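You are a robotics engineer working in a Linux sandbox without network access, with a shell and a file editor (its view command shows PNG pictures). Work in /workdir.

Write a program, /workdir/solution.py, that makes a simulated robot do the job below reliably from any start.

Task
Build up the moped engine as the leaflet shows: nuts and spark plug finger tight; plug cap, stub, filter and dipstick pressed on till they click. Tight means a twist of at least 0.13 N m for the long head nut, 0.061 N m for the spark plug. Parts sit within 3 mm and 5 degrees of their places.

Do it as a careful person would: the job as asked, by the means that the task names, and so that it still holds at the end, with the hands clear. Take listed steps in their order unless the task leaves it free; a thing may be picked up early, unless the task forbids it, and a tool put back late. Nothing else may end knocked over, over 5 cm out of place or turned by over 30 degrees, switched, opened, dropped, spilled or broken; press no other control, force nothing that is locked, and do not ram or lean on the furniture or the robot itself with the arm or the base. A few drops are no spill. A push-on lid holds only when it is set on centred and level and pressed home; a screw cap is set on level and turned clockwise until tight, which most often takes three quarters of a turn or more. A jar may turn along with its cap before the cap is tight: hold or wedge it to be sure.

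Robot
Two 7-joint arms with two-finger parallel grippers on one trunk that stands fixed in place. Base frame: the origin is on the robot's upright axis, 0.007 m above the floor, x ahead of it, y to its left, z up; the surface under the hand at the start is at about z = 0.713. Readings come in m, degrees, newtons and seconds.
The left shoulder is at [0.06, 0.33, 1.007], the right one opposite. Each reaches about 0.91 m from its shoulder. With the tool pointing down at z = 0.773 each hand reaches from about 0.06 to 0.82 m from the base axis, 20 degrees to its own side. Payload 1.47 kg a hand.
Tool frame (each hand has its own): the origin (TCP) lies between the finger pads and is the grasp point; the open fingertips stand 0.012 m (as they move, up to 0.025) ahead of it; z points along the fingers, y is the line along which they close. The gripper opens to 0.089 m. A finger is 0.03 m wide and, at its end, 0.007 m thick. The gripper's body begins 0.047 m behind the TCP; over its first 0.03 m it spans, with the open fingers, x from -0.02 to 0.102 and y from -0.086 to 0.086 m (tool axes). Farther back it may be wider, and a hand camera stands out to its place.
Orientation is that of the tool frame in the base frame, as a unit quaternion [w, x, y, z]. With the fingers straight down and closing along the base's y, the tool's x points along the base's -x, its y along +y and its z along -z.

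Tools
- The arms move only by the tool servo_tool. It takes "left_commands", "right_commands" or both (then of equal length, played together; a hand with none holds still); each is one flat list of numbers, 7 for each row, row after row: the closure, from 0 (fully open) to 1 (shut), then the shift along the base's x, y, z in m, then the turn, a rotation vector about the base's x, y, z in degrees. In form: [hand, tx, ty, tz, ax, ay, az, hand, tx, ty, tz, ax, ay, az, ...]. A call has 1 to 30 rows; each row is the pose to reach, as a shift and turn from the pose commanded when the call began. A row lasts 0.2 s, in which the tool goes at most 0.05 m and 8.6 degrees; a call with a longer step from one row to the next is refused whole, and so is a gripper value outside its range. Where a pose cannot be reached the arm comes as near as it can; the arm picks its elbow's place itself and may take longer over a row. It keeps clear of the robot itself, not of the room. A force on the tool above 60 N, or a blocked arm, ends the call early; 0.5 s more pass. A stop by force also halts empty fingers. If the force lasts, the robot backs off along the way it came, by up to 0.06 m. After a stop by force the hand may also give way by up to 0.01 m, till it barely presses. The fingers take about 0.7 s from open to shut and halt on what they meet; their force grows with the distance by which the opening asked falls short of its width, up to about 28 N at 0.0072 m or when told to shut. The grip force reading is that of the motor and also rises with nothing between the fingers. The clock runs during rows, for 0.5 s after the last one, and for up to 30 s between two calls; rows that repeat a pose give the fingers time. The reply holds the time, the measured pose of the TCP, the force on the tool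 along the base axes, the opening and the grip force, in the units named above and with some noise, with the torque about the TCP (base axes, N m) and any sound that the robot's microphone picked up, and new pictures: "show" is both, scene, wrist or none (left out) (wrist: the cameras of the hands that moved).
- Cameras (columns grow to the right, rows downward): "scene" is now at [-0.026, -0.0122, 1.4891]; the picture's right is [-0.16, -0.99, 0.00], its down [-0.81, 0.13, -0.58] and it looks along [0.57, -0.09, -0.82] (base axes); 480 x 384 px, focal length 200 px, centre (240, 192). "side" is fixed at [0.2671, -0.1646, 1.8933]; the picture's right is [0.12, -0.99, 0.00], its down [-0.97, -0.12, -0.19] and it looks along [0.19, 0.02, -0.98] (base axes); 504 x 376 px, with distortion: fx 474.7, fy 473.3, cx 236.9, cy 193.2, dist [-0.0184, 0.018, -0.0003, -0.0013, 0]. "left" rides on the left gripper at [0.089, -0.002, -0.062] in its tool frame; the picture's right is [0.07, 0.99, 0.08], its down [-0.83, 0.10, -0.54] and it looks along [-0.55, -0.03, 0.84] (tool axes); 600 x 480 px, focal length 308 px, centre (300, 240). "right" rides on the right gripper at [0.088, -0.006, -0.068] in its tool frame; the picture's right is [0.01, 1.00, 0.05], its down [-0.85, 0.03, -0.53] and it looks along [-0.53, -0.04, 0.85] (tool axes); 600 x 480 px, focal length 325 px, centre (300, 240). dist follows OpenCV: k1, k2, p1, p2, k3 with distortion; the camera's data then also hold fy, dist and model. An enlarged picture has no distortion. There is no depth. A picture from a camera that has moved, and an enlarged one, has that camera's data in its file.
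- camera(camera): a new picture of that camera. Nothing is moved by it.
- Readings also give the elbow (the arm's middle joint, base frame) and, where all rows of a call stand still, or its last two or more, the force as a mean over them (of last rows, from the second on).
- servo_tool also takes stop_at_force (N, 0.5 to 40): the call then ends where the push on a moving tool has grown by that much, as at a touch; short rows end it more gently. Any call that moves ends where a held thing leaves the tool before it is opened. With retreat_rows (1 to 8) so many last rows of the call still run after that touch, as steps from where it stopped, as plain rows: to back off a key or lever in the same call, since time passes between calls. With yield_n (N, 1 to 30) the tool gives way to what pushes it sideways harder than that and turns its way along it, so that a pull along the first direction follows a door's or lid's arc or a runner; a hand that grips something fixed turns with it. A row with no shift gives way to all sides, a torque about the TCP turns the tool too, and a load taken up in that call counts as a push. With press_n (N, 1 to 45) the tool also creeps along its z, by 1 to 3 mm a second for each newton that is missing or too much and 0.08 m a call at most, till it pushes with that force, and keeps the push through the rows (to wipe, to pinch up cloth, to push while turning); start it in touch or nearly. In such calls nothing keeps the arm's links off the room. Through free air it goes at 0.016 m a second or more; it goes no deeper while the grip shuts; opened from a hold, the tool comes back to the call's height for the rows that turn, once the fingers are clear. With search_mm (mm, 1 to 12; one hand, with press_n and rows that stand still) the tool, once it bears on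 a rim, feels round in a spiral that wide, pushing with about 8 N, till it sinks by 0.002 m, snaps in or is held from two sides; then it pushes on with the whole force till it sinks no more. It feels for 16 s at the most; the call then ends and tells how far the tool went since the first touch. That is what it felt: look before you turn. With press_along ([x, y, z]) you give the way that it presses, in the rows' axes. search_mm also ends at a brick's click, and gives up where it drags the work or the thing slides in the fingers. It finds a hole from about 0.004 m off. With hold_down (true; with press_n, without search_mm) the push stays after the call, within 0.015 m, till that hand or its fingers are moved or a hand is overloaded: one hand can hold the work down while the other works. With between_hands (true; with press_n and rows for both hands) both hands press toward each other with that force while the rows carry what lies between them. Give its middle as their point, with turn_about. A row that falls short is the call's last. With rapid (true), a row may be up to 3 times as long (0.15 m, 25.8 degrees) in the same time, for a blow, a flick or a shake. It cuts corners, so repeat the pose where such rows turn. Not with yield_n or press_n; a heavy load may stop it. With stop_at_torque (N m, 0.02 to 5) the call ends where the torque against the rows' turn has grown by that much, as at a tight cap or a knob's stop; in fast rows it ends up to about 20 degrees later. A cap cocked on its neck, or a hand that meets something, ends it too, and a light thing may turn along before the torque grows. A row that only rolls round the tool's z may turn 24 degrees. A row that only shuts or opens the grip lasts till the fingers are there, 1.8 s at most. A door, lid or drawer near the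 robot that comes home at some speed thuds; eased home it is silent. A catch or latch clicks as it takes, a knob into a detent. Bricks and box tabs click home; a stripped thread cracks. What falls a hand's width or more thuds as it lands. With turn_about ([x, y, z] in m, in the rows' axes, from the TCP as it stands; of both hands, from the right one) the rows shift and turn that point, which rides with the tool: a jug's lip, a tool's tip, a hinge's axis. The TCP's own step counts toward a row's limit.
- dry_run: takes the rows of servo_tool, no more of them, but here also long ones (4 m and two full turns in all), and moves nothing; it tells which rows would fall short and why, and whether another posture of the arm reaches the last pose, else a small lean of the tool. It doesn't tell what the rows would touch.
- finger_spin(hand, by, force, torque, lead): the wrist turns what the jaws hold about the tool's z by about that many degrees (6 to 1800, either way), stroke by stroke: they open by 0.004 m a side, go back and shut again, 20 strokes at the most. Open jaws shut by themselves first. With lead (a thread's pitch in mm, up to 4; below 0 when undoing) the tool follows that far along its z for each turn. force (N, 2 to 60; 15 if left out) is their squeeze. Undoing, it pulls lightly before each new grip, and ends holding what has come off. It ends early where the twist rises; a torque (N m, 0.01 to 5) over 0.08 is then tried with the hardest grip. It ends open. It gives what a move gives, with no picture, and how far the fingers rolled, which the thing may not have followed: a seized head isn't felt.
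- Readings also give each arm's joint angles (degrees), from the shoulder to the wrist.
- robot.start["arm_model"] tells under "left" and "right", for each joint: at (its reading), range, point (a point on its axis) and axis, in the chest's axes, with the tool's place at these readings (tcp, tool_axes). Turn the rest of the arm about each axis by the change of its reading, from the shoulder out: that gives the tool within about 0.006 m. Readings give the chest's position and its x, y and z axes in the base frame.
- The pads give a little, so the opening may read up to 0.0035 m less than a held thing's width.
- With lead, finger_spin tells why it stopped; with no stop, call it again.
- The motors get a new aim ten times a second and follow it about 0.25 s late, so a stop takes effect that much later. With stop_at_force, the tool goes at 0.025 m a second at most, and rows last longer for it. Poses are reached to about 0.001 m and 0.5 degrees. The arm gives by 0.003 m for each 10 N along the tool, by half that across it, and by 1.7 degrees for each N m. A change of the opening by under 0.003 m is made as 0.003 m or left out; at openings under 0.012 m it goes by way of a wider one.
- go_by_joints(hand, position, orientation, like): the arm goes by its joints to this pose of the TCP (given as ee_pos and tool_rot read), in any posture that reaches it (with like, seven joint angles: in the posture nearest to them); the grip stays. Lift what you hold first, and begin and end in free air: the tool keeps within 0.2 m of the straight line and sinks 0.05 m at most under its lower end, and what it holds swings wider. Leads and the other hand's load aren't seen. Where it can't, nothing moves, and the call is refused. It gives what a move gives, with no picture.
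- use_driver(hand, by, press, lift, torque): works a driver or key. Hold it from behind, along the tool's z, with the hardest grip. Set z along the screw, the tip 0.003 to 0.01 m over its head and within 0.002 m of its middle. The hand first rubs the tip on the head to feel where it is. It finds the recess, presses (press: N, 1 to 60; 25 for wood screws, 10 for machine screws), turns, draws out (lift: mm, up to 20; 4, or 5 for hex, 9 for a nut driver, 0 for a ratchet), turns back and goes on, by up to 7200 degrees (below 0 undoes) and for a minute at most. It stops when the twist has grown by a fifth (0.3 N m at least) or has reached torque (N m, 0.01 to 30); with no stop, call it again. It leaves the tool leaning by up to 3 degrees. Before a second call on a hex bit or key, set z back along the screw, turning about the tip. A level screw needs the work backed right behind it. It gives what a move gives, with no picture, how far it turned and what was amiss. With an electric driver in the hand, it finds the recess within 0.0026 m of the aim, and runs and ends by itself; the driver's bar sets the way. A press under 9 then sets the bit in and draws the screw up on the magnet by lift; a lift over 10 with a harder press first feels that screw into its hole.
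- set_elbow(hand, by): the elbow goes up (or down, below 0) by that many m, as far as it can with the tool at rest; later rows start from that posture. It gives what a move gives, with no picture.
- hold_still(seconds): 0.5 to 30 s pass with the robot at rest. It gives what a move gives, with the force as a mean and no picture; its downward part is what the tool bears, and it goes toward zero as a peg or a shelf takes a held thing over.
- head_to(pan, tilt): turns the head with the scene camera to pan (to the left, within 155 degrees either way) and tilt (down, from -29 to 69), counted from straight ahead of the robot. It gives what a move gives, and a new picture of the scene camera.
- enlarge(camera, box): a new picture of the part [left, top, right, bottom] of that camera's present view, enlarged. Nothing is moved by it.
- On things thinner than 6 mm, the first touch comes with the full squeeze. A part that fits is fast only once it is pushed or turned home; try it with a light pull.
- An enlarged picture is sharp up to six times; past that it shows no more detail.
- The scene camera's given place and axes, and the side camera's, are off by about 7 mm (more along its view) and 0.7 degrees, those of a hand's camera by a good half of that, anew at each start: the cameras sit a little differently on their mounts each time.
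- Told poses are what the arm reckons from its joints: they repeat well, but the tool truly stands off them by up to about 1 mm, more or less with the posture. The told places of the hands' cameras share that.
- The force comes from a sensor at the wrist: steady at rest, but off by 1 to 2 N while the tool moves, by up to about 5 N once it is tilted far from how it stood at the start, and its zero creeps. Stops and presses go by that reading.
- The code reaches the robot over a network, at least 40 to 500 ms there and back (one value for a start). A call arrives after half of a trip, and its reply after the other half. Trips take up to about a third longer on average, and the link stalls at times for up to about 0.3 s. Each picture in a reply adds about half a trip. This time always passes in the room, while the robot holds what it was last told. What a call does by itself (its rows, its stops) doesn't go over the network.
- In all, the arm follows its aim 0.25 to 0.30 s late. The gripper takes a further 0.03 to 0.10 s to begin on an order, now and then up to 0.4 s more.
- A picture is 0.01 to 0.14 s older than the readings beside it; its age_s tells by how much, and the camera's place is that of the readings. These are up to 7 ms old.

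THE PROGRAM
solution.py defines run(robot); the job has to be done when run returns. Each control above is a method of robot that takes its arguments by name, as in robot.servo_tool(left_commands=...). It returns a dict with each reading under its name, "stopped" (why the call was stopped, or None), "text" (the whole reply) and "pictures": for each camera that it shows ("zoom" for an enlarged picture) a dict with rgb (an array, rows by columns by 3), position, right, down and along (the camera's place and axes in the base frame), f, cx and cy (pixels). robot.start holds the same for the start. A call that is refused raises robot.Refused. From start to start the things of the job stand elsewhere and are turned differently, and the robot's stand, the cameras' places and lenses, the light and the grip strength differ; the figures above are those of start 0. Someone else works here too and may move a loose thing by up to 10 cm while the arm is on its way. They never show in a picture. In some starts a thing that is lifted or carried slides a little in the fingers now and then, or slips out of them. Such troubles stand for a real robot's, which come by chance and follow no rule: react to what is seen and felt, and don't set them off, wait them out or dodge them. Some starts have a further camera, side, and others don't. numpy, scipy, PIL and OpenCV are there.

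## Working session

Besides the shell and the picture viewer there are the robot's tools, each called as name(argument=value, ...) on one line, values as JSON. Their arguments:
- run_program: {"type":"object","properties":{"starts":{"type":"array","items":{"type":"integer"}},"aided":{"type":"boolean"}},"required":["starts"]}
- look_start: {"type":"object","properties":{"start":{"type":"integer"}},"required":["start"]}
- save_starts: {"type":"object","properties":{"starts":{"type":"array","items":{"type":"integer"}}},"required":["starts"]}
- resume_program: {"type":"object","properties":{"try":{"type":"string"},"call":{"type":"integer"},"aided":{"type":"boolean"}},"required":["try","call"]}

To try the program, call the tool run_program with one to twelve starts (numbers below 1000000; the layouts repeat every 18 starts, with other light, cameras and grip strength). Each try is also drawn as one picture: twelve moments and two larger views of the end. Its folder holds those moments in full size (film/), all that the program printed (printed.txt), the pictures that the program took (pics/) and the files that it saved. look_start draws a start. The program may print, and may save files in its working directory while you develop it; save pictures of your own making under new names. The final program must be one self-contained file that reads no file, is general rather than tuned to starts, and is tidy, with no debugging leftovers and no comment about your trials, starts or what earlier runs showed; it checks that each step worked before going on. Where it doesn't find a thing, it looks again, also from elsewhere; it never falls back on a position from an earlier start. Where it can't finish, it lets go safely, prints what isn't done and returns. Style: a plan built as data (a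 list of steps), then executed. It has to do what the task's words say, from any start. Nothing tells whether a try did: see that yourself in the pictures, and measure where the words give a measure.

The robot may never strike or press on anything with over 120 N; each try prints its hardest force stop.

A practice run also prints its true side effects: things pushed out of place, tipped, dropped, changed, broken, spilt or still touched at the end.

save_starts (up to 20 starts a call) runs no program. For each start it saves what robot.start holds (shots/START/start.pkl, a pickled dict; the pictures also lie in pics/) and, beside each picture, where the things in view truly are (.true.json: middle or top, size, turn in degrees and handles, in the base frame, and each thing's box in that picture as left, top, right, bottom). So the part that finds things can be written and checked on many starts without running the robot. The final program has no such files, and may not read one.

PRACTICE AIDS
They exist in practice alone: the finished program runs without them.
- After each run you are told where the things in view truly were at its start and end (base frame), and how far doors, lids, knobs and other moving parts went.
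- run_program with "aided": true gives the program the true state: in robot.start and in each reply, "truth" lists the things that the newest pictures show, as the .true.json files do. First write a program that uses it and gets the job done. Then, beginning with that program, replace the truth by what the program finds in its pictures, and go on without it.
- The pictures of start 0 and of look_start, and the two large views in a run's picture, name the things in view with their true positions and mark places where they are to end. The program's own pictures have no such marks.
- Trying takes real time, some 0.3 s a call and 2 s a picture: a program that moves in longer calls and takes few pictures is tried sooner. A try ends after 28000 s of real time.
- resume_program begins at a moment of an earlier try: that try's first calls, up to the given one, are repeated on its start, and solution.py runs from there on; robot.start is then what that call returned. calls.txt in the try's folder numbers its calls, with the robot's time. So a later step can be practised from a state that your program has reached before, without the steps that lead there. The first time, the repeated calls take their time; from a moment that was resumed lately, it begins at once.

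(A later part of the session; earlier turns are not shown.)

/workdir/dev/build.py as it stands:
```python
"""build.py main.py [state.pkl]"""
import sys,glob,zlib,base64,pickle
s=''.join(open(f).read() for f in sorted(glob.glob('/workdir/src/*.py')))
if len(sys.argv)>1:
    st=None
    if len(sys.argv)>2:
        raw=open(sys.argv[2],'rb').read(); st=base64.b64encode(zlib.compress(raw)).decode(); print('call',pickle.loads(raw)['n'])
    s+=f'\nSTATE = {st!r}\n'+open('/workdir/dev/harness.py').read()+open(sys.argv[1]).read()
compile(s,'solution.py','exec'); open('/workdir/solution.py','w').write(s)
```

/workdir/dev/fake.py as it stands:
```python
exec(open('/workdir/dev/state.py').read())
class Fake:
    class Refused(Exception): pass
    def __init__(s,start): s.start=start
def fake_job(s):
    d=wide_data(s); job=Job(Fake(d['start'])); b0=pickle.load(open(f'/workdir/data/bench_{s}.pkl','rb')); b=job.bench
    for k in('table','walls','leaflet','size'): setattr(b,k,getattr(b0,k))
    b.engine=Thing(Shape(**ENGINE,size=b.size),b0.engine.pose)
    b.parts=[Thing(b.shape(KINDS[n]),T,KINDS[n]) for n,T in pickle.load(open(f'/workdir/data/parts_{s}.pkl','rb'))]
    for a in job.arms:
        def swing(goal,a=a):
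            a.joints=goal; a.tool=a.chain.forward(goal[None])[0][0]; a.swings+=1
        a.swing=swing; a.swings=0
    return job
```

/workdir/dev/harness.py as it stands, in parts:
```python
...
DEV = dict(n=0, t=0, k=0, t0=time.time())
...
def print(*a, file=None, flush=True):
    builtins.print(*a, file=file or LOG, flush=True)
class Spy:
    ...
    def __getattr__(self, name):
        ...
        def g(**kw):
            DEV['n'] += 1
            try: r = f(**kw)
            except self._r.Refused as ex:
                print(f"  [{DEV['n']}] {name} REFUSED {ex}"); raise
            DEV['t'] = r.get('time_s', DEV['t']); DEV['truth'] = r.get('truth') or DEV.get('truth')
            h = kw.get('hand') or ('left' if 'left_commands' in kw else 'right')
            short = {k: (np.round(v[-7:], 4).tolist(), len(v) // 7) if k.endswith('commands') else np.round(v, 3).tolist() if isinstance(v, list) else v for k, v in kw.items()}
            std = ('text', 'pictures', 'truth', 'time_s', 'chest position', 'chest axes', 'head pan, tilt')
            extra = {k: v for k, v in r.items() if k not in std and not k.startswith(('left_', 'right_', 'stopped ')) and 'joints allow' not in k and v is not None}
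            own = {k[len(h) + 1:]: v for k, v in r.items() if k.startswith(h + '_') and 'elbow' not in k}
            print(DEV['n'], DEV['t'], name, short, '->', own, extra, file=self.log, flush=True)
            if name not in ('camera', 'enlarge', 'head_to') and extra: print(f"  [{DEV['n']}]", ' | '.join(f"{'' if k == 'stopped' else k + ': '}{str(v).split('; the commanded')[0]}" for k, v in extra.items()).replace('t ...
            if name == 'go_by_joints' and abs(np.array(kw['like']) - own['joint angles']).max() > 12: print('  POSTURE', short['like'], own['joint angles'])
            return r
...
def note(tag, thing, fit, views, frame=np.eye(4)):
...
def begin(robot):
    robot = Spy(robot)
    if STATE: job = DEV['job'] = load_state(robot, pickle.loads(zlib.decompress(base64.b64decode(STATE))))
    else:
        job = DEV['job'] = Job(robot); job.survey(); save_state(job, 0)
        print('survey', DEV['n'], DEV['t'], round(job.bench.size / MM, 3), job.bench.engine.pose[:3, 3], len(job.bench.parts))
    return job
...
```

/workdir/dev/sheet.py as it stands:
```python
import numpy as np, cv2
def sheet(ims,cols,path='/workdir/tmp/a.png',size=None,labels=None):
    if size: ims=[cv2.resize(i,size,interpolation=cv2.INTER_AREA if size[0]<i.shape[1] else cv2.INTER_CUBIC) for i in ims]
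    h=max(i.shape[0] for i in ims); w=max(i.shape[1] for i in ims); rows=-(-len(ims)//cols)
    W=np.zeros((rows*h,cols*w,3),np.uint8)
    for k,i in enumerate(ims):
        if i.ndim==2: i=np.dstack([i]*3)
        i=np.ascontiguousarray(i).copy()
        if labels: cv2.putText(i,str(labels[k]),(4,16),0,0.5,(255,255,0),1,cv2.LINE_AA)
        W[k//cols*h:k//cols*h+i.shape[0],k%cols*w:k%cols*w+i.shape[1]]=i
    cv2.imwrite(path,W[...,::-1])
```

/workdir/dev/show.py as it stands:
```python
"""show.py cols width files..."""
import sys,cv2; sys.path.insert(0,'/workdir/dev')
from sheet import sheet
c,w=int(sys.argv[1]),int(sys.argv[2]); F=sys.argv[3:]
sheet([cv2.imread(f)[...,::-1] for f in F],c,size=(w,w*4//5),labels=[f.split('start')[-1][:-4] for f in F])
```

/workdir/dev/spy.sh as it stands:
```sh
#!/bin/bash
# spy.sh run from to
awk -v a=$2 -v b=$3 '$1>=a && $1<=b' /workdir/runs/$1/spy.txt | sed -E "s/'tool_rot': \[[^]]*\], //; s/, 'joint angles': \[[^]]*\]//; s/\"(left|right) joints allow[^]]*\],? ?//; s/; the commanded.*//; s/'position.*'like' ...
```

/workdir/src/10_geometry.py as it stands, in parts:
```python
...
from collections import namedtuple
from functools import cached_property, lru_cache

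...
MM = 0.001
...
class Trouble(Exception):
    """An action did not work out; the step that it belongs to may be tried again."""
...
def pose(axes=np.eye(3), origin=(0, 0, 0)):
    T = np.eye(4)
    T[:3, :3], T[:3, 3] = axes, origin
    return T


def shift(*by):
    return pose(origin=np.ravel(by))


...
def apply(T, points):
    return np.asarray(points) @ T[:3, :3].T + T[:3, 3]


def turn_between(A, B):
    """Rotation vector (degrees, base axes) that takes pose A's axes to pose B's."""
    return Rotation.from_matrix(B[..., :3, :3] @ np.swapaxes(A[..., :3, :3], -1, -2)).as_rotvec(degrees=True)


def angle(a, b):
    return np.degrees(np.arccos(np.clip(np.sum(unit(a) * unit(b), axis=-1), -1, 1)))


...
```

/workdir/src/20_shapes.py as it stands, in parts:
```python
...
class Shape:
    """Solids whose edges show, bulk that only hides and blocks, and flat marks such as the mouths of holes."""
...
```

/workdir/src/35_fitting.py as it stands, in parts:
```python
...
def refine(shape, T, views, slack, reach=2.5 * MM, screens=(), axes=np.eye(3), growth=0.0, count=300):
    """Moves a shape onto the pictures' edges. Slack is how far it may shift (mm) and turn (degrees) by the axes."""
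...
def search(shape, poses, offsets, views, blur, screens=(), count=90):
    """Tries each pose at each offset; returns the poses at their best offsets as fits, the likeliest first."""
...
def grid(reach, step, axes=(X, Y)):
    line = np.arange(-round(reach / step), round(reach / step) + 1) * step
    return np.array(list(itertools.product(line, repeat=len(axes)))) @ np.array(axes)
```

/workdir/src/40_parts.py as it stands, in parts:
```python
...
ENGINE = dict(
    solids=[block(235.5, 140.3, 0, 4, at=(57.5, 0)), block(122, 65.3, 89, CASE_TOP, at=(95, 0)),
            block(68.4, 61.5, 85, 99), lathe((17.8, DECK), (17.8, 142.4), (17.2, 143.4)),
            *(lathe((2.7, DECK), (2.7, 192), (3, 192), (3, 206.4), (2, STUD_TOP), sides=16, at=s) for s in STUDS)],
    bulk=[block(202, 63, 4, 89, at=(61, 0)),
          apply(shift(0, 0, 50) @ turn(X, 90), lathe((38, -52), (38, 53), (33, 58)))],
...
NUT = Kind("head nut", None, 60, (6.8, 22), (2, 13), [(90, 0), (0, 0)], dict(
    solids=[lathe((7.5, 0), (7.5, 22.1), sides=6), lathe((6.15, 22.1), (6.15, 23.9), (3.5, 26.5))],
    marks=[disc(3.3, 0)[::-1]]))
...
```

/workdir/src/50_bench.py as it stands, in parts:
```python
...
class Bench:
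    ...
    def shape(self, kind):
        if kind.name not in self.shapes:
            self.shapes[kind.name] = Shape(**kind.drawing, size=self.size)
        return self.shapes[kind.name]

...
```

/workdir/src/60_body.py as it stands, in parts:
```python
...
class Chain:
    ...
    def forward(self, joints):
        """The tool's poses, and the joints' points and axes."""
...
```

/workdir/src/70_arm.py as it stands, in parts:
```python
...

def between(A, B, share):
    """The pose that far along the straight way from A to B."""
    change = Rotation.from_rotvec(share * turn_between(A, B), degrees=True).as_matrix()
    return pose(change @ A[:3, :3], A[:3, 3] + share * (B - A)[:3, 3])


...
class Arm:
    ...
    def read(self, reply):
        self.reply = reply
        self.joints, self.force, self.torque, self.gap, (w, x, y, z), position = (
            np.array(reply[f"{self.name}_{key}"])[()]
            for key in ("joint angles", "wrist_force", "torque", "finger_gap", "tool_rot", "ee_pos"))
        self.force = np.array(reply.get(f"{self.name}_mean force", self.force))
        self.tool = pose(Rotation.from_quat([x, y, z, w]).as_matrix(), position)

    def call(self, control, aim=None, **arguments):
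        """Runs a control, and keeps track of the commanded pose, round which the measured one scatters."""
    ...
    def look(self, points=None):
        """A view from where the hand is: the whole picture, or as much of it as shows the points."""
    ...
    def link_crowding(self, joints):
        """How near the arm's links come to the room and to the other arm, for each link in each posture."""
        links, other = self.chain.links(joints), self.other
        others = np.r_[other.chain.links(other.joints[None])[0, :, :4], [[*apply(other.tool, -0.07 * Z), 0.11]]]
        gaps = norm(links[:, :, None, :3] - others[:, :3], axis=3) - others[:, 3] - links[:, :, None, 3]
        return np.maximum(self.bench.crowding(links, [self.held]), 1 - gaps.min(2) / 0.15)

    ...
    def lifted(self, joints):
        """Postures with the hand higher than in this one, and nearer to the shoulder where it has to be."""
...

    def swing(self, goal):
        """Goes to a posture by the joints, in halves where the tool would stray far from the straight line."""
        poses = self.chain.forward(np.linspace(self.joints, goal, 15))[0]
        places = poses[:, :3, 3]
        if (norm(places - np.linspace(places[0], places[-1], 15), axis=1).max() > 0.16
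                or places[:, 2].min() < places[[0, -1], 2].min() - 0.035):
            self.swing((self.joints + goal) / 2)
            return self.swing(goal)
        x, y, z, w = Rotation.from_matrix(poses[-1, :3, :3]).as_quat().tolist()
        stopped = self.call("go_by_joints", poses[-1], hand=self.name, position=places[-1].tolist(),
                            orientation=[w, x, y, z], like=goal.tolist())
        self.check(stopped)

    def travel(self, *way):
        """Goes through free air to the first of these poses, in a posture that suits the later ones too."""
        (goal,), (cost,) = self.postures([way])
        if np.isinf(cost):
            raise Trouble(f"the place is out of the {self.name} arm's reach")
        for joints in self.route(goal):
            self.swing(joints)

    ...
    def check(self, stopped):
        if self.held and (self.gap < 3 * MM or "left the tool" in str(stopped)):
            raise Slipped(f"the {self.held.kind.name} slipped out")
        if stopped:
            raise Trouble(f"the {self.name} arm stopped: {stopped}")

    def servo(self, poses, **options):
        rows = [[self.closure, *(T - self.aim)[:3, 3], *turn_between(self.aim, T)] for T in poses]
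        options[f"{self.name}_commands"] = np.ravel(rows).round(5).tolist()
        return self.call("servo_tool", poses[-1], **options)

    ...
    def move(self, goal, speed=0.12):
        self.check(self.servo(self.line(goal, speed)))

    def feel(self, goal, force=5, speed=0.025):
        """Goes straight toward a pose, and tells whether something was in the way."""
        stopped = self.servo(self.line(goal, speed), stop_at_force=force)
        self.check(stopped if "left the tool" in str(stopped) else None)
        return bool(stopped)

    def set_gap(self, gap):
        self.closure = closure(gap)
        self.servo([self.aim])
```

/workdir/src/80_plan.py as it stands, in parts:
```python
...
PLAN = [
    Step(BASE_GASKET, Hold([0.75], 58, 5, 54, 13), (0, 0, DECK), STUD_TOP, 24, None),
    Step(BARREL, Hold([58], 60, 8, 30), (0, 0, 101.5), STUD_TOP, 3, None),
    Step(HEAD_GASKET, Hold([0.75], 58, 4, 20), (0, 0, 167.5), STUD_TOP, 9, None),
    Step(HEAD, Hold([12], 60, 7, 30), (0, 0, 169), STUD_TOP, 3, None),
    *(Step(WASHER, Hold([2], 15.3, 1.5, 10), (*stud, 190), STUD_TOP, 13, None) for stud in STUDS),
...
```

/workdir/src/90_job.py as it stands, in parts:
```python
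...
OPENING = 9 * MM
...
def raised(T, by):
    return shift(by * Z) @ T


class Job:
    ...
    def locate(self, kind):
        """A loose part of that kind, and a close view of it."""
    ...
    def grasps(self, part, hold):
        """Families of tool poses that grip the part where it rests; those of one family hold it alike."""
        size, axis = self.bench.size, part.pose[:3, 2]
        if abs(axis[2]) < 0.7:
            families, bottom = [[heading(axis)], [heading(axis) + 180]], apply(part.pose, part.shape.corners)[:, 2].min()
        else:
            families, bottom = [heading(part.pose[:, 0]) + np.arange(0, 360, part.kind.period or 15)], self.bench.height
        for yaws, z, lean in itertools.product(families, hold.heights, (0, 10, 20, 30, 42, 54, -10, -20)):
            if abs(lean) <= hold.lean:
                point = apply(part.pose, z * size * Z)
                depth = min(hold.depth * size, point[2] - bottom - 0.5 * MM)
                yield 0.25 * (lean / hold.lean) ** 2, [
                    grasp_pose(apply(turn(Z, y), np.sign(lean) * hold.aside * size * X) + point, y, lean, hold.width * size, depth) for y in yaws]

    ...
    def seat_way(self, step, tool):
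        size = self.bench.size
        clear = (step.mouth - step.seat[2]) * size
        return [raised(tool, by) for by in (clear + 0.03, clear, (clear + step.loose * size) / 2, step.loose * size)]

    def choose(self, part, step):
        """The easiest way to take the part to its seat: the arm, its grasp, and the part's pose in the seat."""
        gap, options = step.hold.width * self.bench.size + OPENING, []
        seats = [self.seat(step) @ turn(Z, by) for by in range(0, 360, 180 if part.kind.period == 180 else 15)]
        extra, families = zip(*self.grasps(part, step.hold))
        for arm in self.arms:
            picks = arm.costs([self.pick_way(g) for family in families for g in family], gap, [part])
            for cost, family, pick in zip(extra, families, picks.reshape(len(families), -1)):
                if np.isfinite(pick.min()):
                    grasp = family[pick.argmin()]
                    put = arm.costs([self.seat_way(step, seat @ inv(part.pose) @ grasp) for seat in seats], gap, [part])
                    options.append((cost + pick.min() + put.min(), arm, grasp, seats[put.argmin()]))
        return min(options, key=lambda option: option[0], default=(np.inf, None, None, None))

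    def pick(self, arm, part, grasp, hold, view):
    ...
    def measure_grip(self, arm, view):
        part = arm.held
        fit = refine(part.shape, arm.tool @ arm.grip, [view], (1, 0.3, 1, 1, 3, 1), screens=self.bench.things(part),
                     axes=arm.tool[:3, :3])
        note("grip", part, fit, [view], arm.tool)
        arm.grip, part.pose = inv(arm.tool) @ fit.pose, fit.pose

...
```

View /workdir/tmp/a.png

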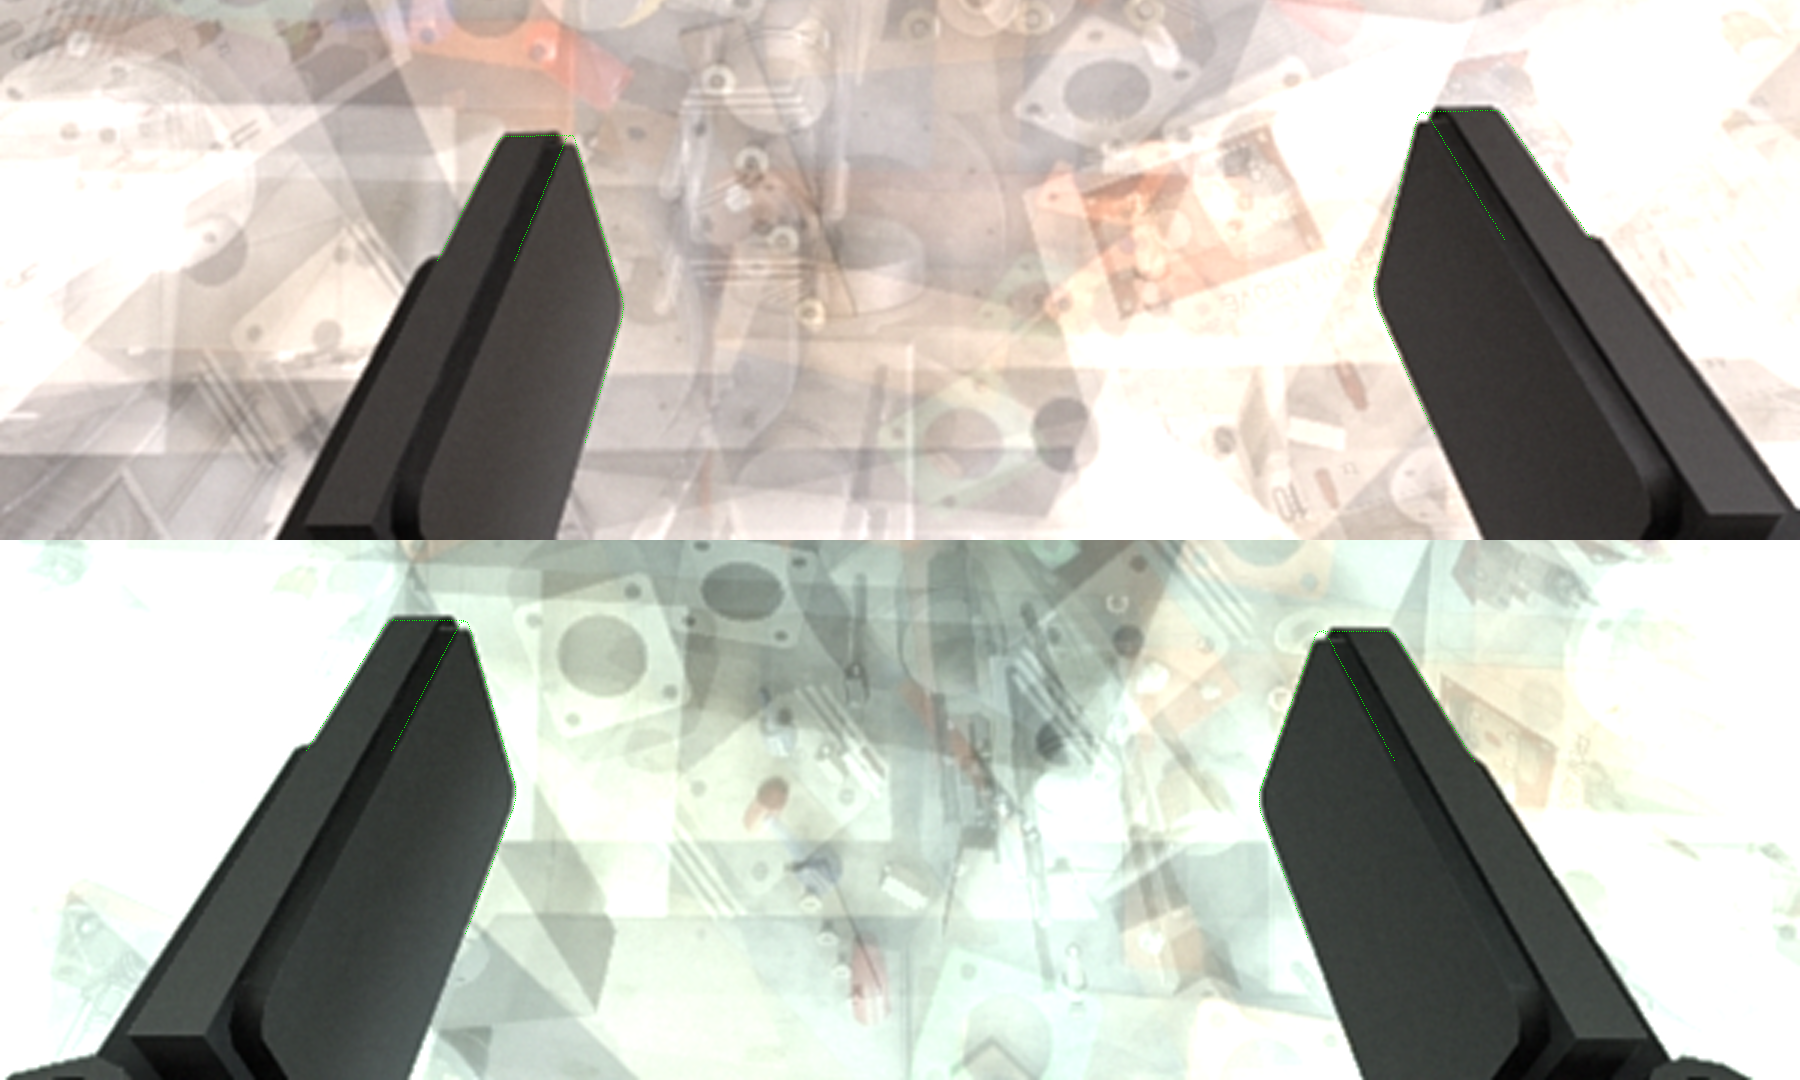

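```bash
cd /workdir && python3 - <<'E'
p='src/90_job.py'; s=open(p).read()
s=s.replace('''options.append((cost + pick.min() + put.min(), arm''','''cost += (angle(grasp[:3, 2], -part.pose[:3, 2]) / 80) ** 2
                    options.append((cost + pick.min() + put.min(), arm''')
s=s.replace("yield 0.25 * (lean / hold.lean) ** 2, [","yield 0, [")
open(p,'w').write(s)
p='dev/harness.py'; s=open(p).read()
s=s.replace('''REFUSED {ex}"); raise''','''REFUSED {ex}", np.round(kw.get('like', 0)), [a.joints.round() for a in DEV['job'].arms]); raise''')
open(p,'w').write(s)
E
cat > dev/m_x.py <<'E'
def assembly(job):
    b = job.bench; D = {k: list(v) for k, v in ENGINE.items()}
    for p, st in zip(job.mounted, PLAN):
        T = shift(st.seat)
        for key, group in p.kind.drawing.items(): D[key] += [apply(T, s) for s in group]
    return Shape(**D, size=b.size)
def run(robot):
    job = begin(robot); b = job.bench; step = PLAN[8]
    part, view = job.locate(NUT)
    cost, arm, grasp, seat = job.choose(part, step)
    print("  plan", round(cost, 2), arm.name, grasp[:3, 2].round(2), (seat @ inv(part.pose) @ grasp)[:3, [0, 2]].T.round(2).ravel())
    job.pick(arm, part, grasp, step.hold, view)
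    arm.travel(*job.seat_way(step, seat @ inv(arm.grip)))
    clear = (step.mouth - step.seat[2]) * b.size
    view = arm.look(np.r_[apply(seat, grid(0.04, 0.04) + clear / 2 * Z), apply(part.pose, part.shape.corners)])
    job.measure_grip(arm, arm.look(apply(part.pose, part.shape.corners)))
    A = assembly(job)
    f = search(A, [b.engine.pose], grid(4 * MM, MM, (X, Y, Z)), [view], 0.6 * MM, [part], 1500)[0]
    f = refine(A, f.pose, [view], (2, 2, 2, 0, 0, 0), MM, [part], count=3000)
    b.parts = [p for p in b.parts if p not in job.mounted]; b.engine.shape = A
    note('engine', b.engine, f, [view]); seat = f.pose @ inv(b.engine.pose) @ seat; tool = seat @ inv(arm.grip)
    arm.move(raised(tool, clear + 10 * MM)); arm.move(raised(tool, clear + 3 * MM))
    def rep(t):
        print(t, DEV['n'], ((part.pose - seat)[:3, 3] / MM).round(1), arm.force, arm.gap)
        note(t, part, None, [arm.look(part.middle + grid(0.02, 0.02, (X, Y, Z)))])
    rep('above')
    arm.feel(raised(tool, -2 * MM), 4, 0.012); rep('felt')
    arm.servo([arm.aim] * 2, press_n=8, search_mm=3, press_along=[0, 0, -1]); print(arm.reply['text']); rep('searched')
    arm.held = None; arm.set_gap(arm.gap + OPENING); rep('open')
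    arm.move(arm.tool @ shift(-0.04 * Z)); rep('back')
    print(repr(seat), arm.name)
E
python3 dev/build.py dev/m_x.py runs/014_start23/state_8.pkl
```

```text
call 249
```

resume_program(try="014_start23", call=249)

```text
start 23: the program crashed; ended at 381 s after 16 calls; force stops 0; side effects: eng nut1 is still touched; picture: runs/016_start23/film.png
truly, at the start (base frame, m): base gasket middle [0.325, 0.4, 0.734], turned -88.0 degrees; finned cylinder barrel middle [0.525, 0.297, 0.749], turned 117.0 degrees; copper head gasket middle [0.353, 0.303, 0.734], turned -76.0 degrees; cylinder head middle [0.55, 0.458, 0.733], turned -18.0 degrees; thick washer middle [0.381, -0.114, 0.734], turned 120.0 degrees; thick washer middle [0.379, -0.157, 0.734], turned -90.0 degrees; thick washer middle [0.378, -0.201, 0.734], turned -82.0 degrees; thick washer middle [0.377, -0.244, 0.734], turned 70.0 degrees; long head nut middle [0.329, 0.162, 0.724], turned -172.0 degrees; long head nut middle [0.318, -0.007, 0.724], turned -134.0 degrees; long head nut middle [0.43, -0.276, 0.724], turned 137.0 degrees; long head nut middle [0.313, -0.203, 0.724], turned 50.0 degrees; spark plug middle [0.366, 0.061, 0.725], turned -144.0 degrees; spark plug cap middle [0.464, -0.314, 0.727], turned -8.0 degrees; intake stub middle [0.559, -0.33, 0.731], turned -89.0 degrees; air filter middle [0.6, 0.04, 0.739], turned 58.0 degrees
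truly, at the end (base frame, m): base gasket middle [0.49, 0.164, 0.813], turned -86.0 degrees; finned cylinder barrel middle [0.49, 0.166, 0.845], turned 94.0 degrees; copper head gasket middle [0.489, 0.166, 0.876], turned -86.0 degrees; cylinder head middle [0.49, 0.166, 0.892], turned -86.0 degrees; long head nut middle [0.329, 0.162, 0.724], turned -172.0 degrees; long head nut middle [0.318, -0.007, 0.754], turned 81.0 degrees; long head nut middle [0.43, -0.276, 0.724], turned 137.0 degrees; long head nut middle [0.313, -0.203, 0.724], turned 50.0 degrees; spark plug middle [0.366, 0.061, 0.725], turned -144.0 degrees; spark plug cap middle [0.464, -0.314, 0.727], turned -8.0 degrees; intake stub middle [0.559, -0.33, 0.731], turned -89.0 degrees; air filter middle [0.6, 0.04, 0.739], turned 58.0 degrees; oil dipstick middle [0.349, -0.311, 0.727], turned 104.0 degrees; washer peg board middle [0.378, -0.179, 0.727], turned -92.0 degrees; drilled wooden block middle [0.481, -0.101, 0.725], turned -83.0 degrees; gasket rest middle [0.339, 0.35, 0.725], turned -77.0 degrees
Traceback (most recent call last):
  File "solution.py", line 931, in call
    self.read(getattr(self.robot, control)(**arguments))
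              ~~~~~~~~~~~~~~~~~~~~~~~~~~~~^^^^^^^^^^^^^
  File "solution.py", line 1423, in g
    try: r = f(**kw)
             ~^^^^^^
Refused: it found no way there; nothing moved

During handling of the above exception, another exception occurred:

Traceback (most recent call last):
  File "solution.py", line 1496, in run
    arm.travel(*job.seat_way(step, seat @ inv(arm.grip)))
    ~~~~~~~~~~^^^^^^^^^^^^^^^^^^^^^^^^^^^^^^^^^^^^^^^^^^^
  File "solution.py", line 1074, in travel
    self.swing(joints)
    ~~~~~~~~~~^^^^^^^^
  File "solution.py", line 1061, in swing
    self.swing((self.joints + goal) / 2)
    ~~~~~~~~~~^^^^^^^^^^^^^^^^^^^^^^^^^^
  File "solution.py", line 1064, in swing
    stopped = self.call("go_by_joints", poses[-1], hand=self.name, position=places[-1].tolist(),
  File "solution.py", line 933, in call
    raise Trouble(f"the {self.name} arm refused: {refusal}")
<run_path>.Trouble: the right arm refused: it found no way there; nothing moved
```

```bash
cd /workdir && cat runs/016_start23/log.txt; bash dev/spy.sh 016_start23 261 266 300; grep -c . runs/016_start23/spy.txt; ls runs/016_start23/film; python3 dev/show.py 3 600 runs/016_start23/n*.jpg $(ls runs/016_start23/film/* | tail -4)
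```

```text
  n0253_001_locate 0.70 [-3.3 -3.2  1.9] [  0.  -0. 179.]
  plan 0.73 right [ 0.77  0.26 -0.59] [ 0.26 -0.77 -0.59 -0.19  0.56 -0.81]
  n0258_002_hover 0.63 [-0.1 -0.  -1.1] [ 0.  0. -0.]
  [261] row 2 (right hand): F [0.6, 2.1, 2.0]
  gripped 14.9 [0.59 2.01 1.69]
  [265] go_by_joints REFUSED it found no way there; nothing moved [ 70.   3.  -2. 135.  51.  -0.  52.] [array([ 91.,  36.,  -5., 155.,  60., -56.,  14.]), array([  3., -53.,   0., 126.,   0., 106.,   3.])]
261 376.8 stop_at_force: 3 right: ([0.7393 0.0 -0.0 -0.0031 0.0305 -0.0937 -0.0881] 2) -> ee_pos: [0.303 -0.0124 0.7445] F: [0.6 2.1 2.0] torque: [-0.22 0.34 -0.18] gap: 0.0228 gf: 0.1 stopped: "stopped in row 2 (right hand): force
262 377.6 right: ([0.7393 0.0 0.0 0.0006 0.0 0.0 0.0] 1) -> ee_pos: [0.303 -0.0125 0.7445] F: [0.6 2.0 1.8] torque: [-0.22 0.35 -0.18] gap: 0.0228 gf: 0.2 
263 378.9 right: ([1.0 0.0 0.0 0.0 0.0 0.0 0.0] 1) -> ee_pos: [0.303 -0.0124 0.7455] F: [0.6 2.0 1.6] mean force: [0.59 2.01 1.69] torque: [-0.21 0.33 -0.18] gap: 0.014 gf: 28.0 
264 380.1 right: ([1.0 0.0 0.0 0.0304 -0.009 0.0547 -0.0029] 3) -> ee_pos: [0.303 -0.0129 0.7755] F: [0.7 2.0 1.2] torque: [-0.21 0.29 -0.18] gap: 0.014 gf: 28.0 
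15
00_0s.png
01_15s.png
02_37s.png
03_61s.png
04_111s.png
05_136s.png
06_171s.png
07_201s.png
08_237s.png
09_279s.png
10_328s.png
11_381s.png
```

View /workdir/tmp/a.png

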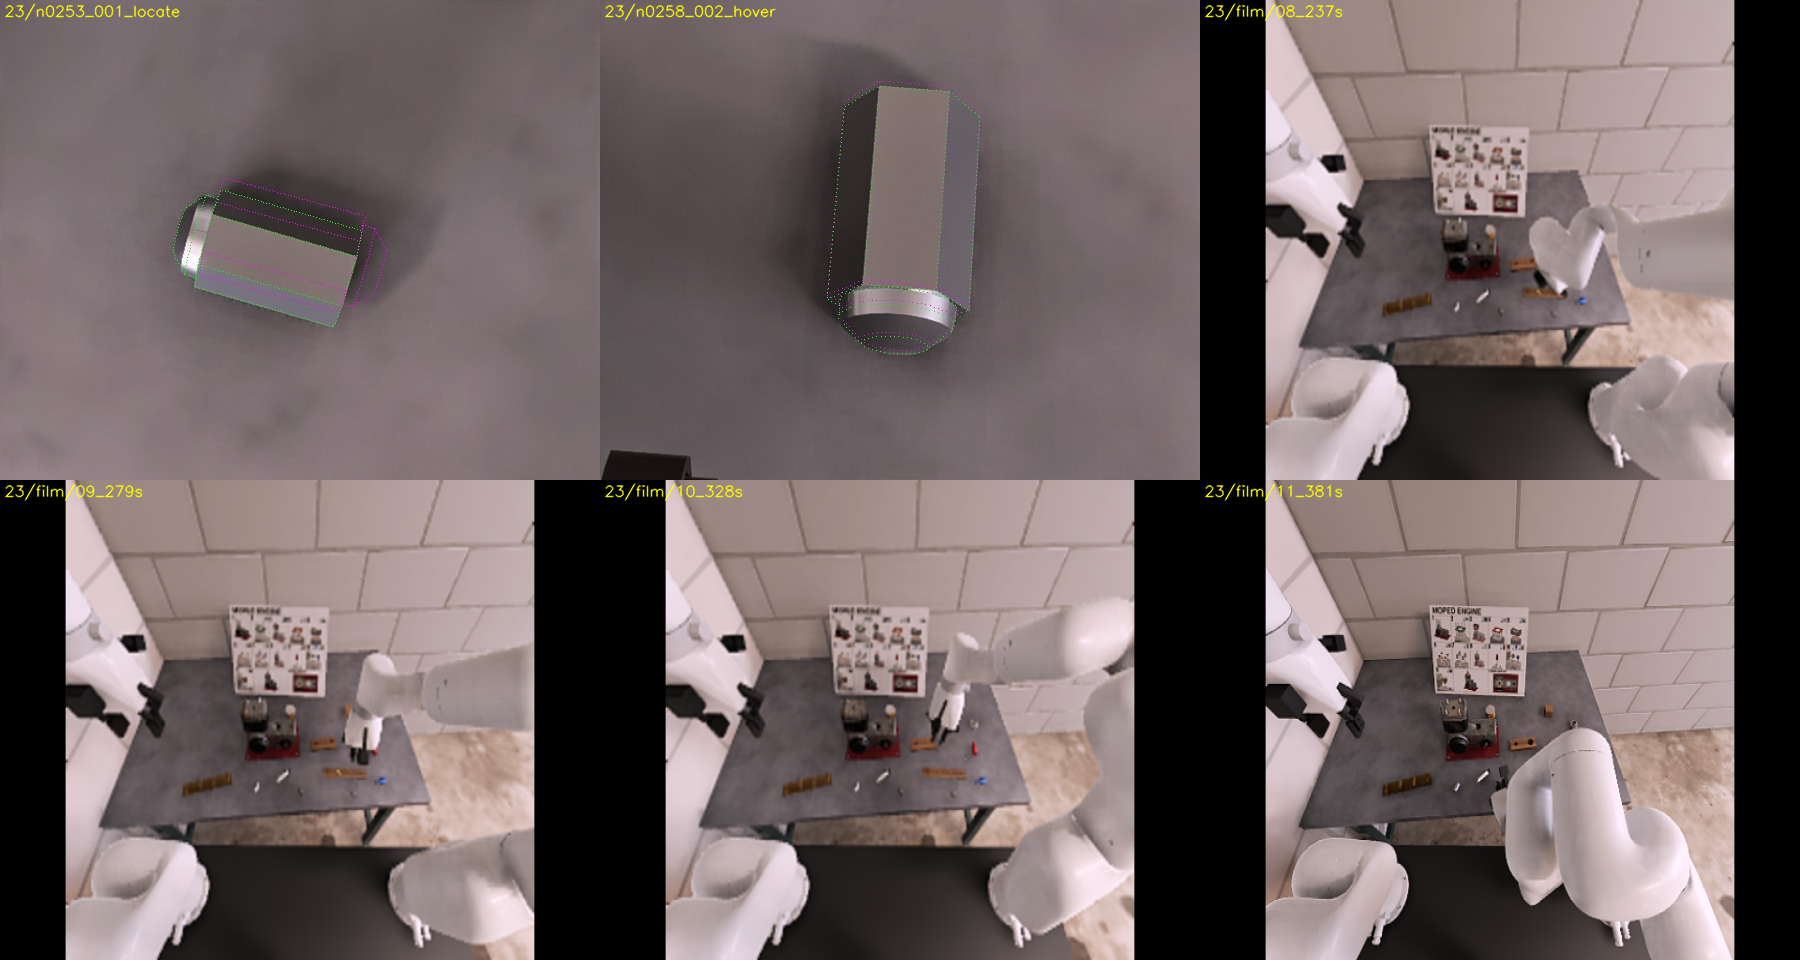

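```bash
cd /workdir && cp dev/m_x.py dev/m_nut.py && cat > dev/m_x.py <<'E'
def run(robot):
    job = begin(robot); arm = job.arms[0]; arm.closure = 1.0; q0 = arm.joints.copy()
    def go(q, tag):
        q = np.array(q, float); P = arm.chain.forward(np.linspace(arm.joints, q, 15))[0]; T = P[-1]; pl = P[:, :3, 3]
        x, y, z, w = Rotation.from_matrix(T[:3, :3]).as_quat().tolist()
        info = (tag, T[:3, 3].round(3), 'stray', norm(pl - np.linspace(pl[0], pl[-1], 15), axis=1).max().round(3), 'sink', (pl[[0, -1], 2].min() - pl[:, 2].min()).round(3), 'links', arm.link_crowding(np.linspace(arm.joints, q, 15)).max().round(2))
        try:
            t = DEV['t']; arm.call('go_by_joints', T, hand=arm.name, position=T[:3, 3].tolist(), orientation=[w, x, y, z], like=q.tolist()); print('ok', *info, arm.joints, round(DEV['t'] - t, 1)); return True
        except Trouble: print('NO', *info)
    for q in ([70, 3, -2, 135, 51, 0, 52], [70, 3, -2, 135, 51, 15, 52], [70, 3, -2, 135, 51, -15, 52], [70, 12, -2, 135, 51, -15, 52], [80, 20, -3, 145, 55, -28, 33], *arm.lifted(q0)):
        if go(q, 'out'): go(q0, 'back')
    print(arm.chain.low, arm.chain.high)
E
python3 dev/build.py dev/m_x.py runs/014_start23/state_8.pkl; tail -3 runs/016_start23/calls.txt
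```

```text
call 249
262 377.6 s servo_tool
263 378.9 s servo_tool
264 380.1 s servo_tool
```

resume_program(try="016_start23", call=264)

```text
start 23: the program ran to its end; ended at 404 s after 15 calls; force stops 0; side effects: eng nut1 is still touched; picture: runs/017_start23/film.png
truly, at the start (base frame, m): base gasket middle [0.325, 0.4, 0.734], turned -88.0 degrees; finned cylinder barrel middle [0.525, 0.297, 0.749], turned 117.0 degrees; copper head gasket middle [0.353, 0.303, 0.734], turned -76.0 degrees; cylinder head middle [0.55, 0.458, 0.733], turned -18.0 degrees; thick washer middle [0.381, -0.114, 0.734], turned 120.0 degrees; thick washer middle [0.379, -0.157, 0.734], turned -90.0 degrees; thick washer middle [0.378, -0.201, 0.734], turned -82.0 degrees; thick washer middle [0.377, -0.244, 0.734], turned 70.0 degrees; long head nut middle [0.329, 0.162, 0.724], turned -172.0 degrees; long head nut middle [0.318, -0.007, 0.724], turned -134.0 degrees; long head nut middle [0.43, -0.276, 0.724], turned 137.0 degrees; long head nut middle [0.313, -0.203, 0.724], turned 50.0 degrees; spark plug middle [0.366, 0.061, 0.725], turned -144.0 degrees; spark plug cap middle [0.464, -0.314, 0.727], turned -8.0 degrees; intake stub middle [0.559, -0.33, 0.731], turned -89.0 degrees; air filter middle [0.6, 0.04, 0.739], turned 58.0 degrees
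truly, at the end (base frame, m): finned cylinder barrel middle [0.49, 0.166, 0.845], turned 94.0 degrees; cylinder head middle [0.49, 0.166, 0.892], turned -86.0 degrees; long head nut middle [0.329, 0.162, 0.724], turned -172.0 degrees; long head nut middle [0.319, -0.007, 0.754], turned 141.0 degrees; long head nut middle [0.43, -0.276, 0.724], turned 137.0 degrees; long head nut middle [0.313, -0.203, 0.724], turned 50.0 degrees; spark plug middle [0.366, 0.061, 0.725], turned -144.0 degrees; intake stub middle [0.559, -0.33, 0.731], turned -89.0 degrees; air filter middle [0.6, 0.04, 0.739], turned 58.0 degrees; oil dipstick middle [0.349, -0.311, 0.727], turned 104.0 degrees; washer peg board middle [0.378, -0.179, 0.727], turned -92.0 degrees; drilled wooden block middle [0.481, -0.101, 0.725], turned -83.0 degrees; gasket rest middle [0.339, 0.35, 0.725], turned -77.0 degrees; dipstick block middle [0.618, -0.226, 0.734], turned -94.0 degrees
```

```bash
cd /workdir && grep -v REFUSED runs/017_start23/log.txt
```

```text
NO out [0.323 0.163 0.943] stray 0.049 sink 0.001 links 0.08
NO out [0.266 0.16  0.907] stray 0.057 sink 0.01 links 0.07
ok out [0.371 0.154 0.99 ] stray 0.047 sink 0.0 links 0.07 [ 68.3   3.   -0.3 134.7  51.8 -14.8  51.1] 2.3
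ok back [ 0.303 -0.012  0.776] stray 0.048 sink 0.0 links 0.07 [ 90.1  36.1  -4.2 155.3  59.8 -56.6  13.9] 2.2
ok out [0.367 0.145 0.902] stray 0.036 sink 0.0 links 0.07 [ 67.6  12.1   0.7 134.5  53.3 -15.3  49.6] 2.1
ok back [ 0.303 -0.012  0.776] stray 0.037 sink 0.0 links 0.07 [ 89.9  36.2  -3.9 155.2  59.9 -56.8  13.4] 2.1
ok out [0.312 0.086 0.808] stray 0.013 sink 0.001 links 0.06 [ 78.3  19.9  -1.3 144.8  55.6 -28.1  32.3] 1.4
ok back [ 0.303 -0.012  0.776] stray 0.014 sink 0.002 links 0.07 [ 91.3  36.   -5.2 155.2  60.2 -55.7  13.8] 1.4
ok out [ 0.303 -0.012  0.836] stray 0.002 sink 0.0 links 0.05 [ 93.3  21.4  -5.7 157.2  69.8 -51.4  -0.8] 1.1
ok back [ 0.303 -0.012  0.776] stray 0.003 sink 0.0 links 0.07 [ 90.6  35.9  -4.7 155.3  59.9 -56.1  13.7] 1.3
ok out [ 0.303 -0.012  0.936] stray 0.017 sink 0.0 links 0.27 [ 90.6   0.6  -1.8 151.4  92.7 -49.3 -35.5] 1.8
ok back [ 0.303 -0.012  0.776] stray 0.016 sink 0.0 links 0.27 [ 90.5  36.2  -4.5 155.1  60.  -56.3  13.6] 1.8
ok out [ 0.303 -0.012  1.116] stray 0.056 sink 0.0 links 0.59 [ 86.1 -14.3  -0.9 124.4 121.  -59.7 -86.1] 2.7
ok back [ 0.303 -0.012  0.776] stray 0.054 sink 0.0 links 0.58 [ 89.3  36.1  -3.5 155.1  60.1 -56.9  13. ] 2.8
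[-175. -116. -175.   -3. -175.  -95. -175.] [175. 118. 175. 181. 175. 178. 175.]
```

```bash
cd /workdir && grep -h go_by runs/016_start23/spy.txt | sed -E "s/'position.*'like'//; s/'tool_rot.*'joint angles'//" | cut -c1-330; cat > dev/m_x.py <<'E'
def run(robot):
    job = begin(robot); arm = job.arms[0]; arm.closure = 1.0; q0 = arm.joints.copy()
    def go(q, tag):
        q = np.array(q, float); P = arm.chain.forward(np.linspace(arm.joints, q, 15))[0]; T = P[-1]; pl = P[:, :3, 3]
        x, y, z, w = Rotation.from_matrix(T[:3, :3]).as_quat().tolist()
        info = (tag, q.round(), T[:3, 3].round(2), norm(pl - np.linspace(pl[0], pl[-1], 15), axis=1).max().round(2), (pl[[0, -1], 2].min() - pl[:, 2].min()).round(2))
        try:
            t = DEV['t']; arm.call('go_by_joints', T, hand=arm.name, position=T[:3, 3].tolist(), orientation=[w, x, y, z], like=q.tolist()); print('ok', *info, arm.joints.round(), round(DEV['t'] - t, 1)); return True
        except Trouble:
            print('NO', *info)
            r = robot.dry_run(right_commands=[1.0, *(T - arm.tool)[:3, 3].tolist(), *turn_between(arm.tool, T).tolist()])
    go([70, 3, -2, 135, 51, -15, 52], ''); print(arm.reply['text'])
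    for q in ([70, 3, -2, 135, 51, -6, 52], [70, 3, -2, 135, 51, 0, 52], [70, 3, -2, 135, 51, 15, 52], [70, 3, -2, 135, 51, 30, 52], [70, 3, -2, 135, 51, 15, -60], [70, 3, -2, 135, 51, 15, 150], [70, 3, -2, 135, 0, 15, 52], [55, 3, -2, 135, 51, 15, 52],  [55, 3, -2, 135, 51, 0, 52], [62, 3, -2, 135, 51, 15, 52], [66, 3, -2, 135, 51, 15, 52], [70, 3, -2, 135, 51, 15, 52]):
        go(q, '')
E
python3 dev/build.py dev/m_x.py runs/014_start23/state_8.pkl
```

```text
251 362.4 go_by_joints {'hand': 'right', : [33.756, -8.523, 0.0, 140.125, 26.396, 50.165, -103.641]} -> {'ee_pos': [0.3534, -0.0589, 0.8972], : [31.8, -8.5, 2.0, 140.1, 26.7, 50.2, -103.9]} {}
252 363.4 go_by_joints {'hand': 'right', : [35.041, -0.929, 0.0, 143.115, 31.672, 40.473, -109.778]} -> {'ee_pos': [0.3532, -0.0586, 0.8367], : [32.5, -0.8, 2.5, 142.9, 31.5, 40.6, -109.7]} {}
255 369.2 go_by_joints {'hand': 'right', : [65.615, 9.428, 1.25, 151.379, 56.099, -6.706, -55.094]} -> {'ee_pos': [0.3038, 0.0211, 0.7854], : [66.2, 9.3, 0.2, 151.9, 52.7, -6.7, -52.1]} {}
256 371.1 go_by_joints {'hand': 'right', : [98.731, 19.755, 0.0, 159.759, 80.698, -53.912, -0.587]} -> {'ee_pos': [0.2579, -0.0275, 0.8398], : [100.7, 19.5, -1.9, 159.7, 81.0, -53.1, -0.8]} {}
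257 372.2 go_by_joints {'hand': 'right', : [97.326, 35.097, 0.0, 158.14, 70.217, -57.535, 15.451]} -> {'ee_pos': [0.258, -0.0272, 0.7798], : [96.2, 35.3, 1.0, 157.7, 70.7, -58.2, 14.8]} {}
call 249
```

resume_program(try="016_start23", call=264)

```text
start 23: the program ran to its end; ended at 402 s after 15 calls; force stops 0; side effects: eng nut1 is still touched; picture: runs/018_start23/film.png
truly, at the start (base frame, m): base gasket middle [0.325, 0.4, 0.734], turned -88.0 degrees; finned cylinder barrel middle [0.525, 0.297, 0.749], turned 117.0 degrees; copper head gasket middle [0.353, 0.303, 0.734], turned -76.0 degrees; cylinder head middle [0.55, 0.458, 0.733], turned -18.0 degrees; thick washer middle [0.381, -0.114, 0.734], turned 120.0 degrees; thick washer middle [0.379, -0.157, 0.734], turned -90.0 degrees; thick washer middle [0.378, -0.201, 0.734], turned -82.0 degrees; thick washer middle [0.377, -0.244, 0.734], turned 70.0 degrees; long head nut middle [0.329, 0.162, 0.724], turned -172.0 degrees; long head nut middle [0.318, -0.007, 0.724], turned -134.0 degrees; long head nut middle [0.43, -0.276, 0.724], turned 137.0 degrees; long head nut middle [0.313, -0.203, 0.724], turned 50.0 degrees; spark plug middle [0.366, 0.061, 0.725], turned -144.0 degrees; spark plug cap middle [0.464, -0.314, 0.727], turned -8.0 degrees; intake stub middle [0.559, -0.33, 0.731], turned -89.0 degrees; air filter middle [0.6, 0.04, 0.739], turned 58.0 degrees
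truly, at the end (base frame, m): finned cylinder barrel middle [0.49, 0.166, 0.845], turned 94.0 degrees; cylinder head middle [0.49, 0.166, 0.892], turned -86.0 degrees; long head nut middle [0.329, 0.162, 0.724], turned -172.0 degrees; long head nut middle [0.259, 0.178, 0.888], turned -45.0 degrees; long head nut middle [0.43, -0.276, 0.724], turned 137.0 degrees; long head nut middle [0.313, -0.203, 0.724], turned 50.0 degrees; spark plug middle [0.366, 0.061, 0.725], turned -144.0 degrees; spark plug cap middle [0.464, -0.314, 0.727], turned -8.0 degrees; intake stub middle [0.559, -0.33, 0.731], turned -89.0 degrees; air filter middle [0.6, 0.04, 0.739], turned 58.0 degrees; oil dipstick middle [0.349, -0.311, 0.727], turned 104.0 degrees; gasket rest middle [0.339, 0.35, 0.725], turned -77.0 degrees; drilled wooden block middle [0.481, -0.101, 0.725], turned -83.0 degrees; washer peg board middle [0.378, -0.179, 0.727], turned -92.0 degrees
```

```bash
cd /workdir && grep -v REFUSED runs/018_start23/log.txt | cut -c1-400
```

```text
ok  [ 70.   3.  -2. 135.  51. -15.  52.] [0.37 0.15 0.99] 0.05 0.0 [ 69.   3.  -0. 134.  54. -15.  49.] 2.8
time_s: 384.2
left_ee_pos: [0.24, 0.3198, 1.1496]
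left_tool_rot: [0.0, 1.0, 0.001, -0.001]
left_wrist_force: [-0.4, -0.3, -0.5]
left_torque: [0.03, -0.07, 0.03]
left_finger_gap: 0.0656
left_grasp_force: 0.0
left_joint angles: [3.1, -52.9, 0.1, 126.5, 0.1, 106.5, 3.3]
left_elbow: [-0.142, 0.341, 1.2261]
right_ee_pos: [0.3705, 0.154, 0.9894]
right_tool_rot: [-0.422, 0.845, -0.303, 0.128]
right_wrist_force: [0.4, 1.0, 2.3]
right_torque: [-0.31, 0.3, -0.03]
right_finger_gap: 0.014
right_grasp_force: 28.0
right_joint angles: [68.6, 3.1, -0.3, 134.4, 53.6, -14.7, 49.4]
right_elbow: [0.0849, -0.2669, 1.2972]
chest position: [-0.0001, -0.0001, 1.007]
chest axes: [[1.0, 0.0, 0.0], [0.0, 1.0, 0.0], [0.0, 0.0, 1.0]]
head pan, tilt: [0.1, 52.1]
ok  [ 70.   3.  -2. 135.  51.  -6.  52.] [0.34 0.16 0.96] 0.0 0.0 [ 69.   3.  -1. 135.  51.  -6.  52.] 1.2
ok  [ 70.   3.  -2. 135.  51.   0.  52.] [0.32 0.16 0.94] 0.0 0.0 [ 68.   3.   0. 135.  51.  -1.  52.] 0.9
ok  [ 70.   3.  -2. 135.  51.  15.  52.] [0.27 0.16 0.91] 0.0 0.0 [ 67.   3.   1. 135.  51.  15.  51.] 2.0
ok  [ 70.   3.  -2. 135.  51.  30.  52.] [0.2  0.15 0.88] 0.0 0.0 [ 66.   3.   2. 135.  51.  30.  52.] 1.1
ok  [ 70.   3.  -2. 135.  51.  15. -60.] [0.27 0.16 0.91] 0.0 0.0 [ 58.   3.  10. 135.  49.  14. -59.] 3.4
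NO  [ 70.   3.  -2. 135.  51.  15. 150.] [0.27 0.16 0.91] 0.0 0.0
ok  [ 70.   3.  -2. 135.   0.  15.  52.] [0.26 0.17 0.91] 0.0 0.0 [ 66.   3.   2. 135.  -1.  15.  53.] 3.2
ok  [ 55.   3.  -2. 135.  51.  15.  52.] [0.39 0.09 0.91] 0.01 0.0 [ 54.   3.  -1. 135.  51.  15.  52.] 1.8
ok  [ 55.   3.  -2. 135.  51.   0.  52.] [0.44 0.08 0.94] 0.0 0.0 [ 54.   3.  -1. 135.  50.   0.  53.] 1.1
ok  [ 62.   3.  -2. 135.  51.  15.  52.] [0.33 0.13 0.91] 0.0 0.0 [ 56.   3.   4. 135.  51.  15.  52.] 1.3
ok  [ 66.   3.  -2. 135.  51.  15.  52.] [0.3  0.14 0.91] 0.0 0.0 [ 58.   3.   6. 135.  51.  14.  52.] 1.0
ok  [ 70.   3.  -2. 135.  51.  15.  52.] [0.27 0.16 0.91] 0.0 0.0 [ 60.   3.   9. 135.  50.  14.  53.] 1.0
```

```bash
cd /workdir && python3 - <<'E'
p='src/70_arm.py'; s=open(p).read()
a=s.index("    def swing(self"); b=s.index("    def travel(")
s=s[:a]+'''    def swing(self, goal, splits=4):
        """Goes to a posture by the joints; in halves if that is refused or the tool would stray far on the way."""
        poses = self.chain.forward(np.linspace(self.joints, goal, 15))[0]
        places = poses[:, :3, 3]
        if (norm(places - np.linspace(places[0], places[-1], 15), axis=1).max() < 0.16
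                and places[:, 2].min() > places[[0, -1], 2].min() - 0.035):
            x, y, z, w = Rotation.from_matrix(poses[-1, :3, :3]).as_quat().tolist()
            with suppress(Refusal):
                return self.check(self.call("go_by_joints", poses[-1], hand=self.name, position=places[-1].tolist(),
                                            orientation=[w, x, y, z], like=goal.tolist()))
        if not splits:
            raise Trouble(f"the {self.name} arm found no way")
        self.swing((self.joints + goal) / 2, splits - 1)
        self.swing(goal, splits - 1)

'''+s[b:]
s=s.replace('''def between(A''','''class Refusal(Trouble):
    """The robot would not do as it was asked."""


def between(A''').replace('raise Trouble(f"the {self.name} arm refused','raise Refusal(f"the {self.name} arm refused')
open(p,'w').write(s)
p='src/10_geometry.py'; s=open(p).read()
s=s.replace("from functools","from contextlib import suppress\nfrom functools")
open(p,'w').write(s)
E
sed -i 's/def swing(goal,a=a)/def swing(goal,a=a)/' dev/fake.py; python3 dev/build.py dev/m_nut.py runs/014_start23/state_8.pkl
```

```text
call 249
```

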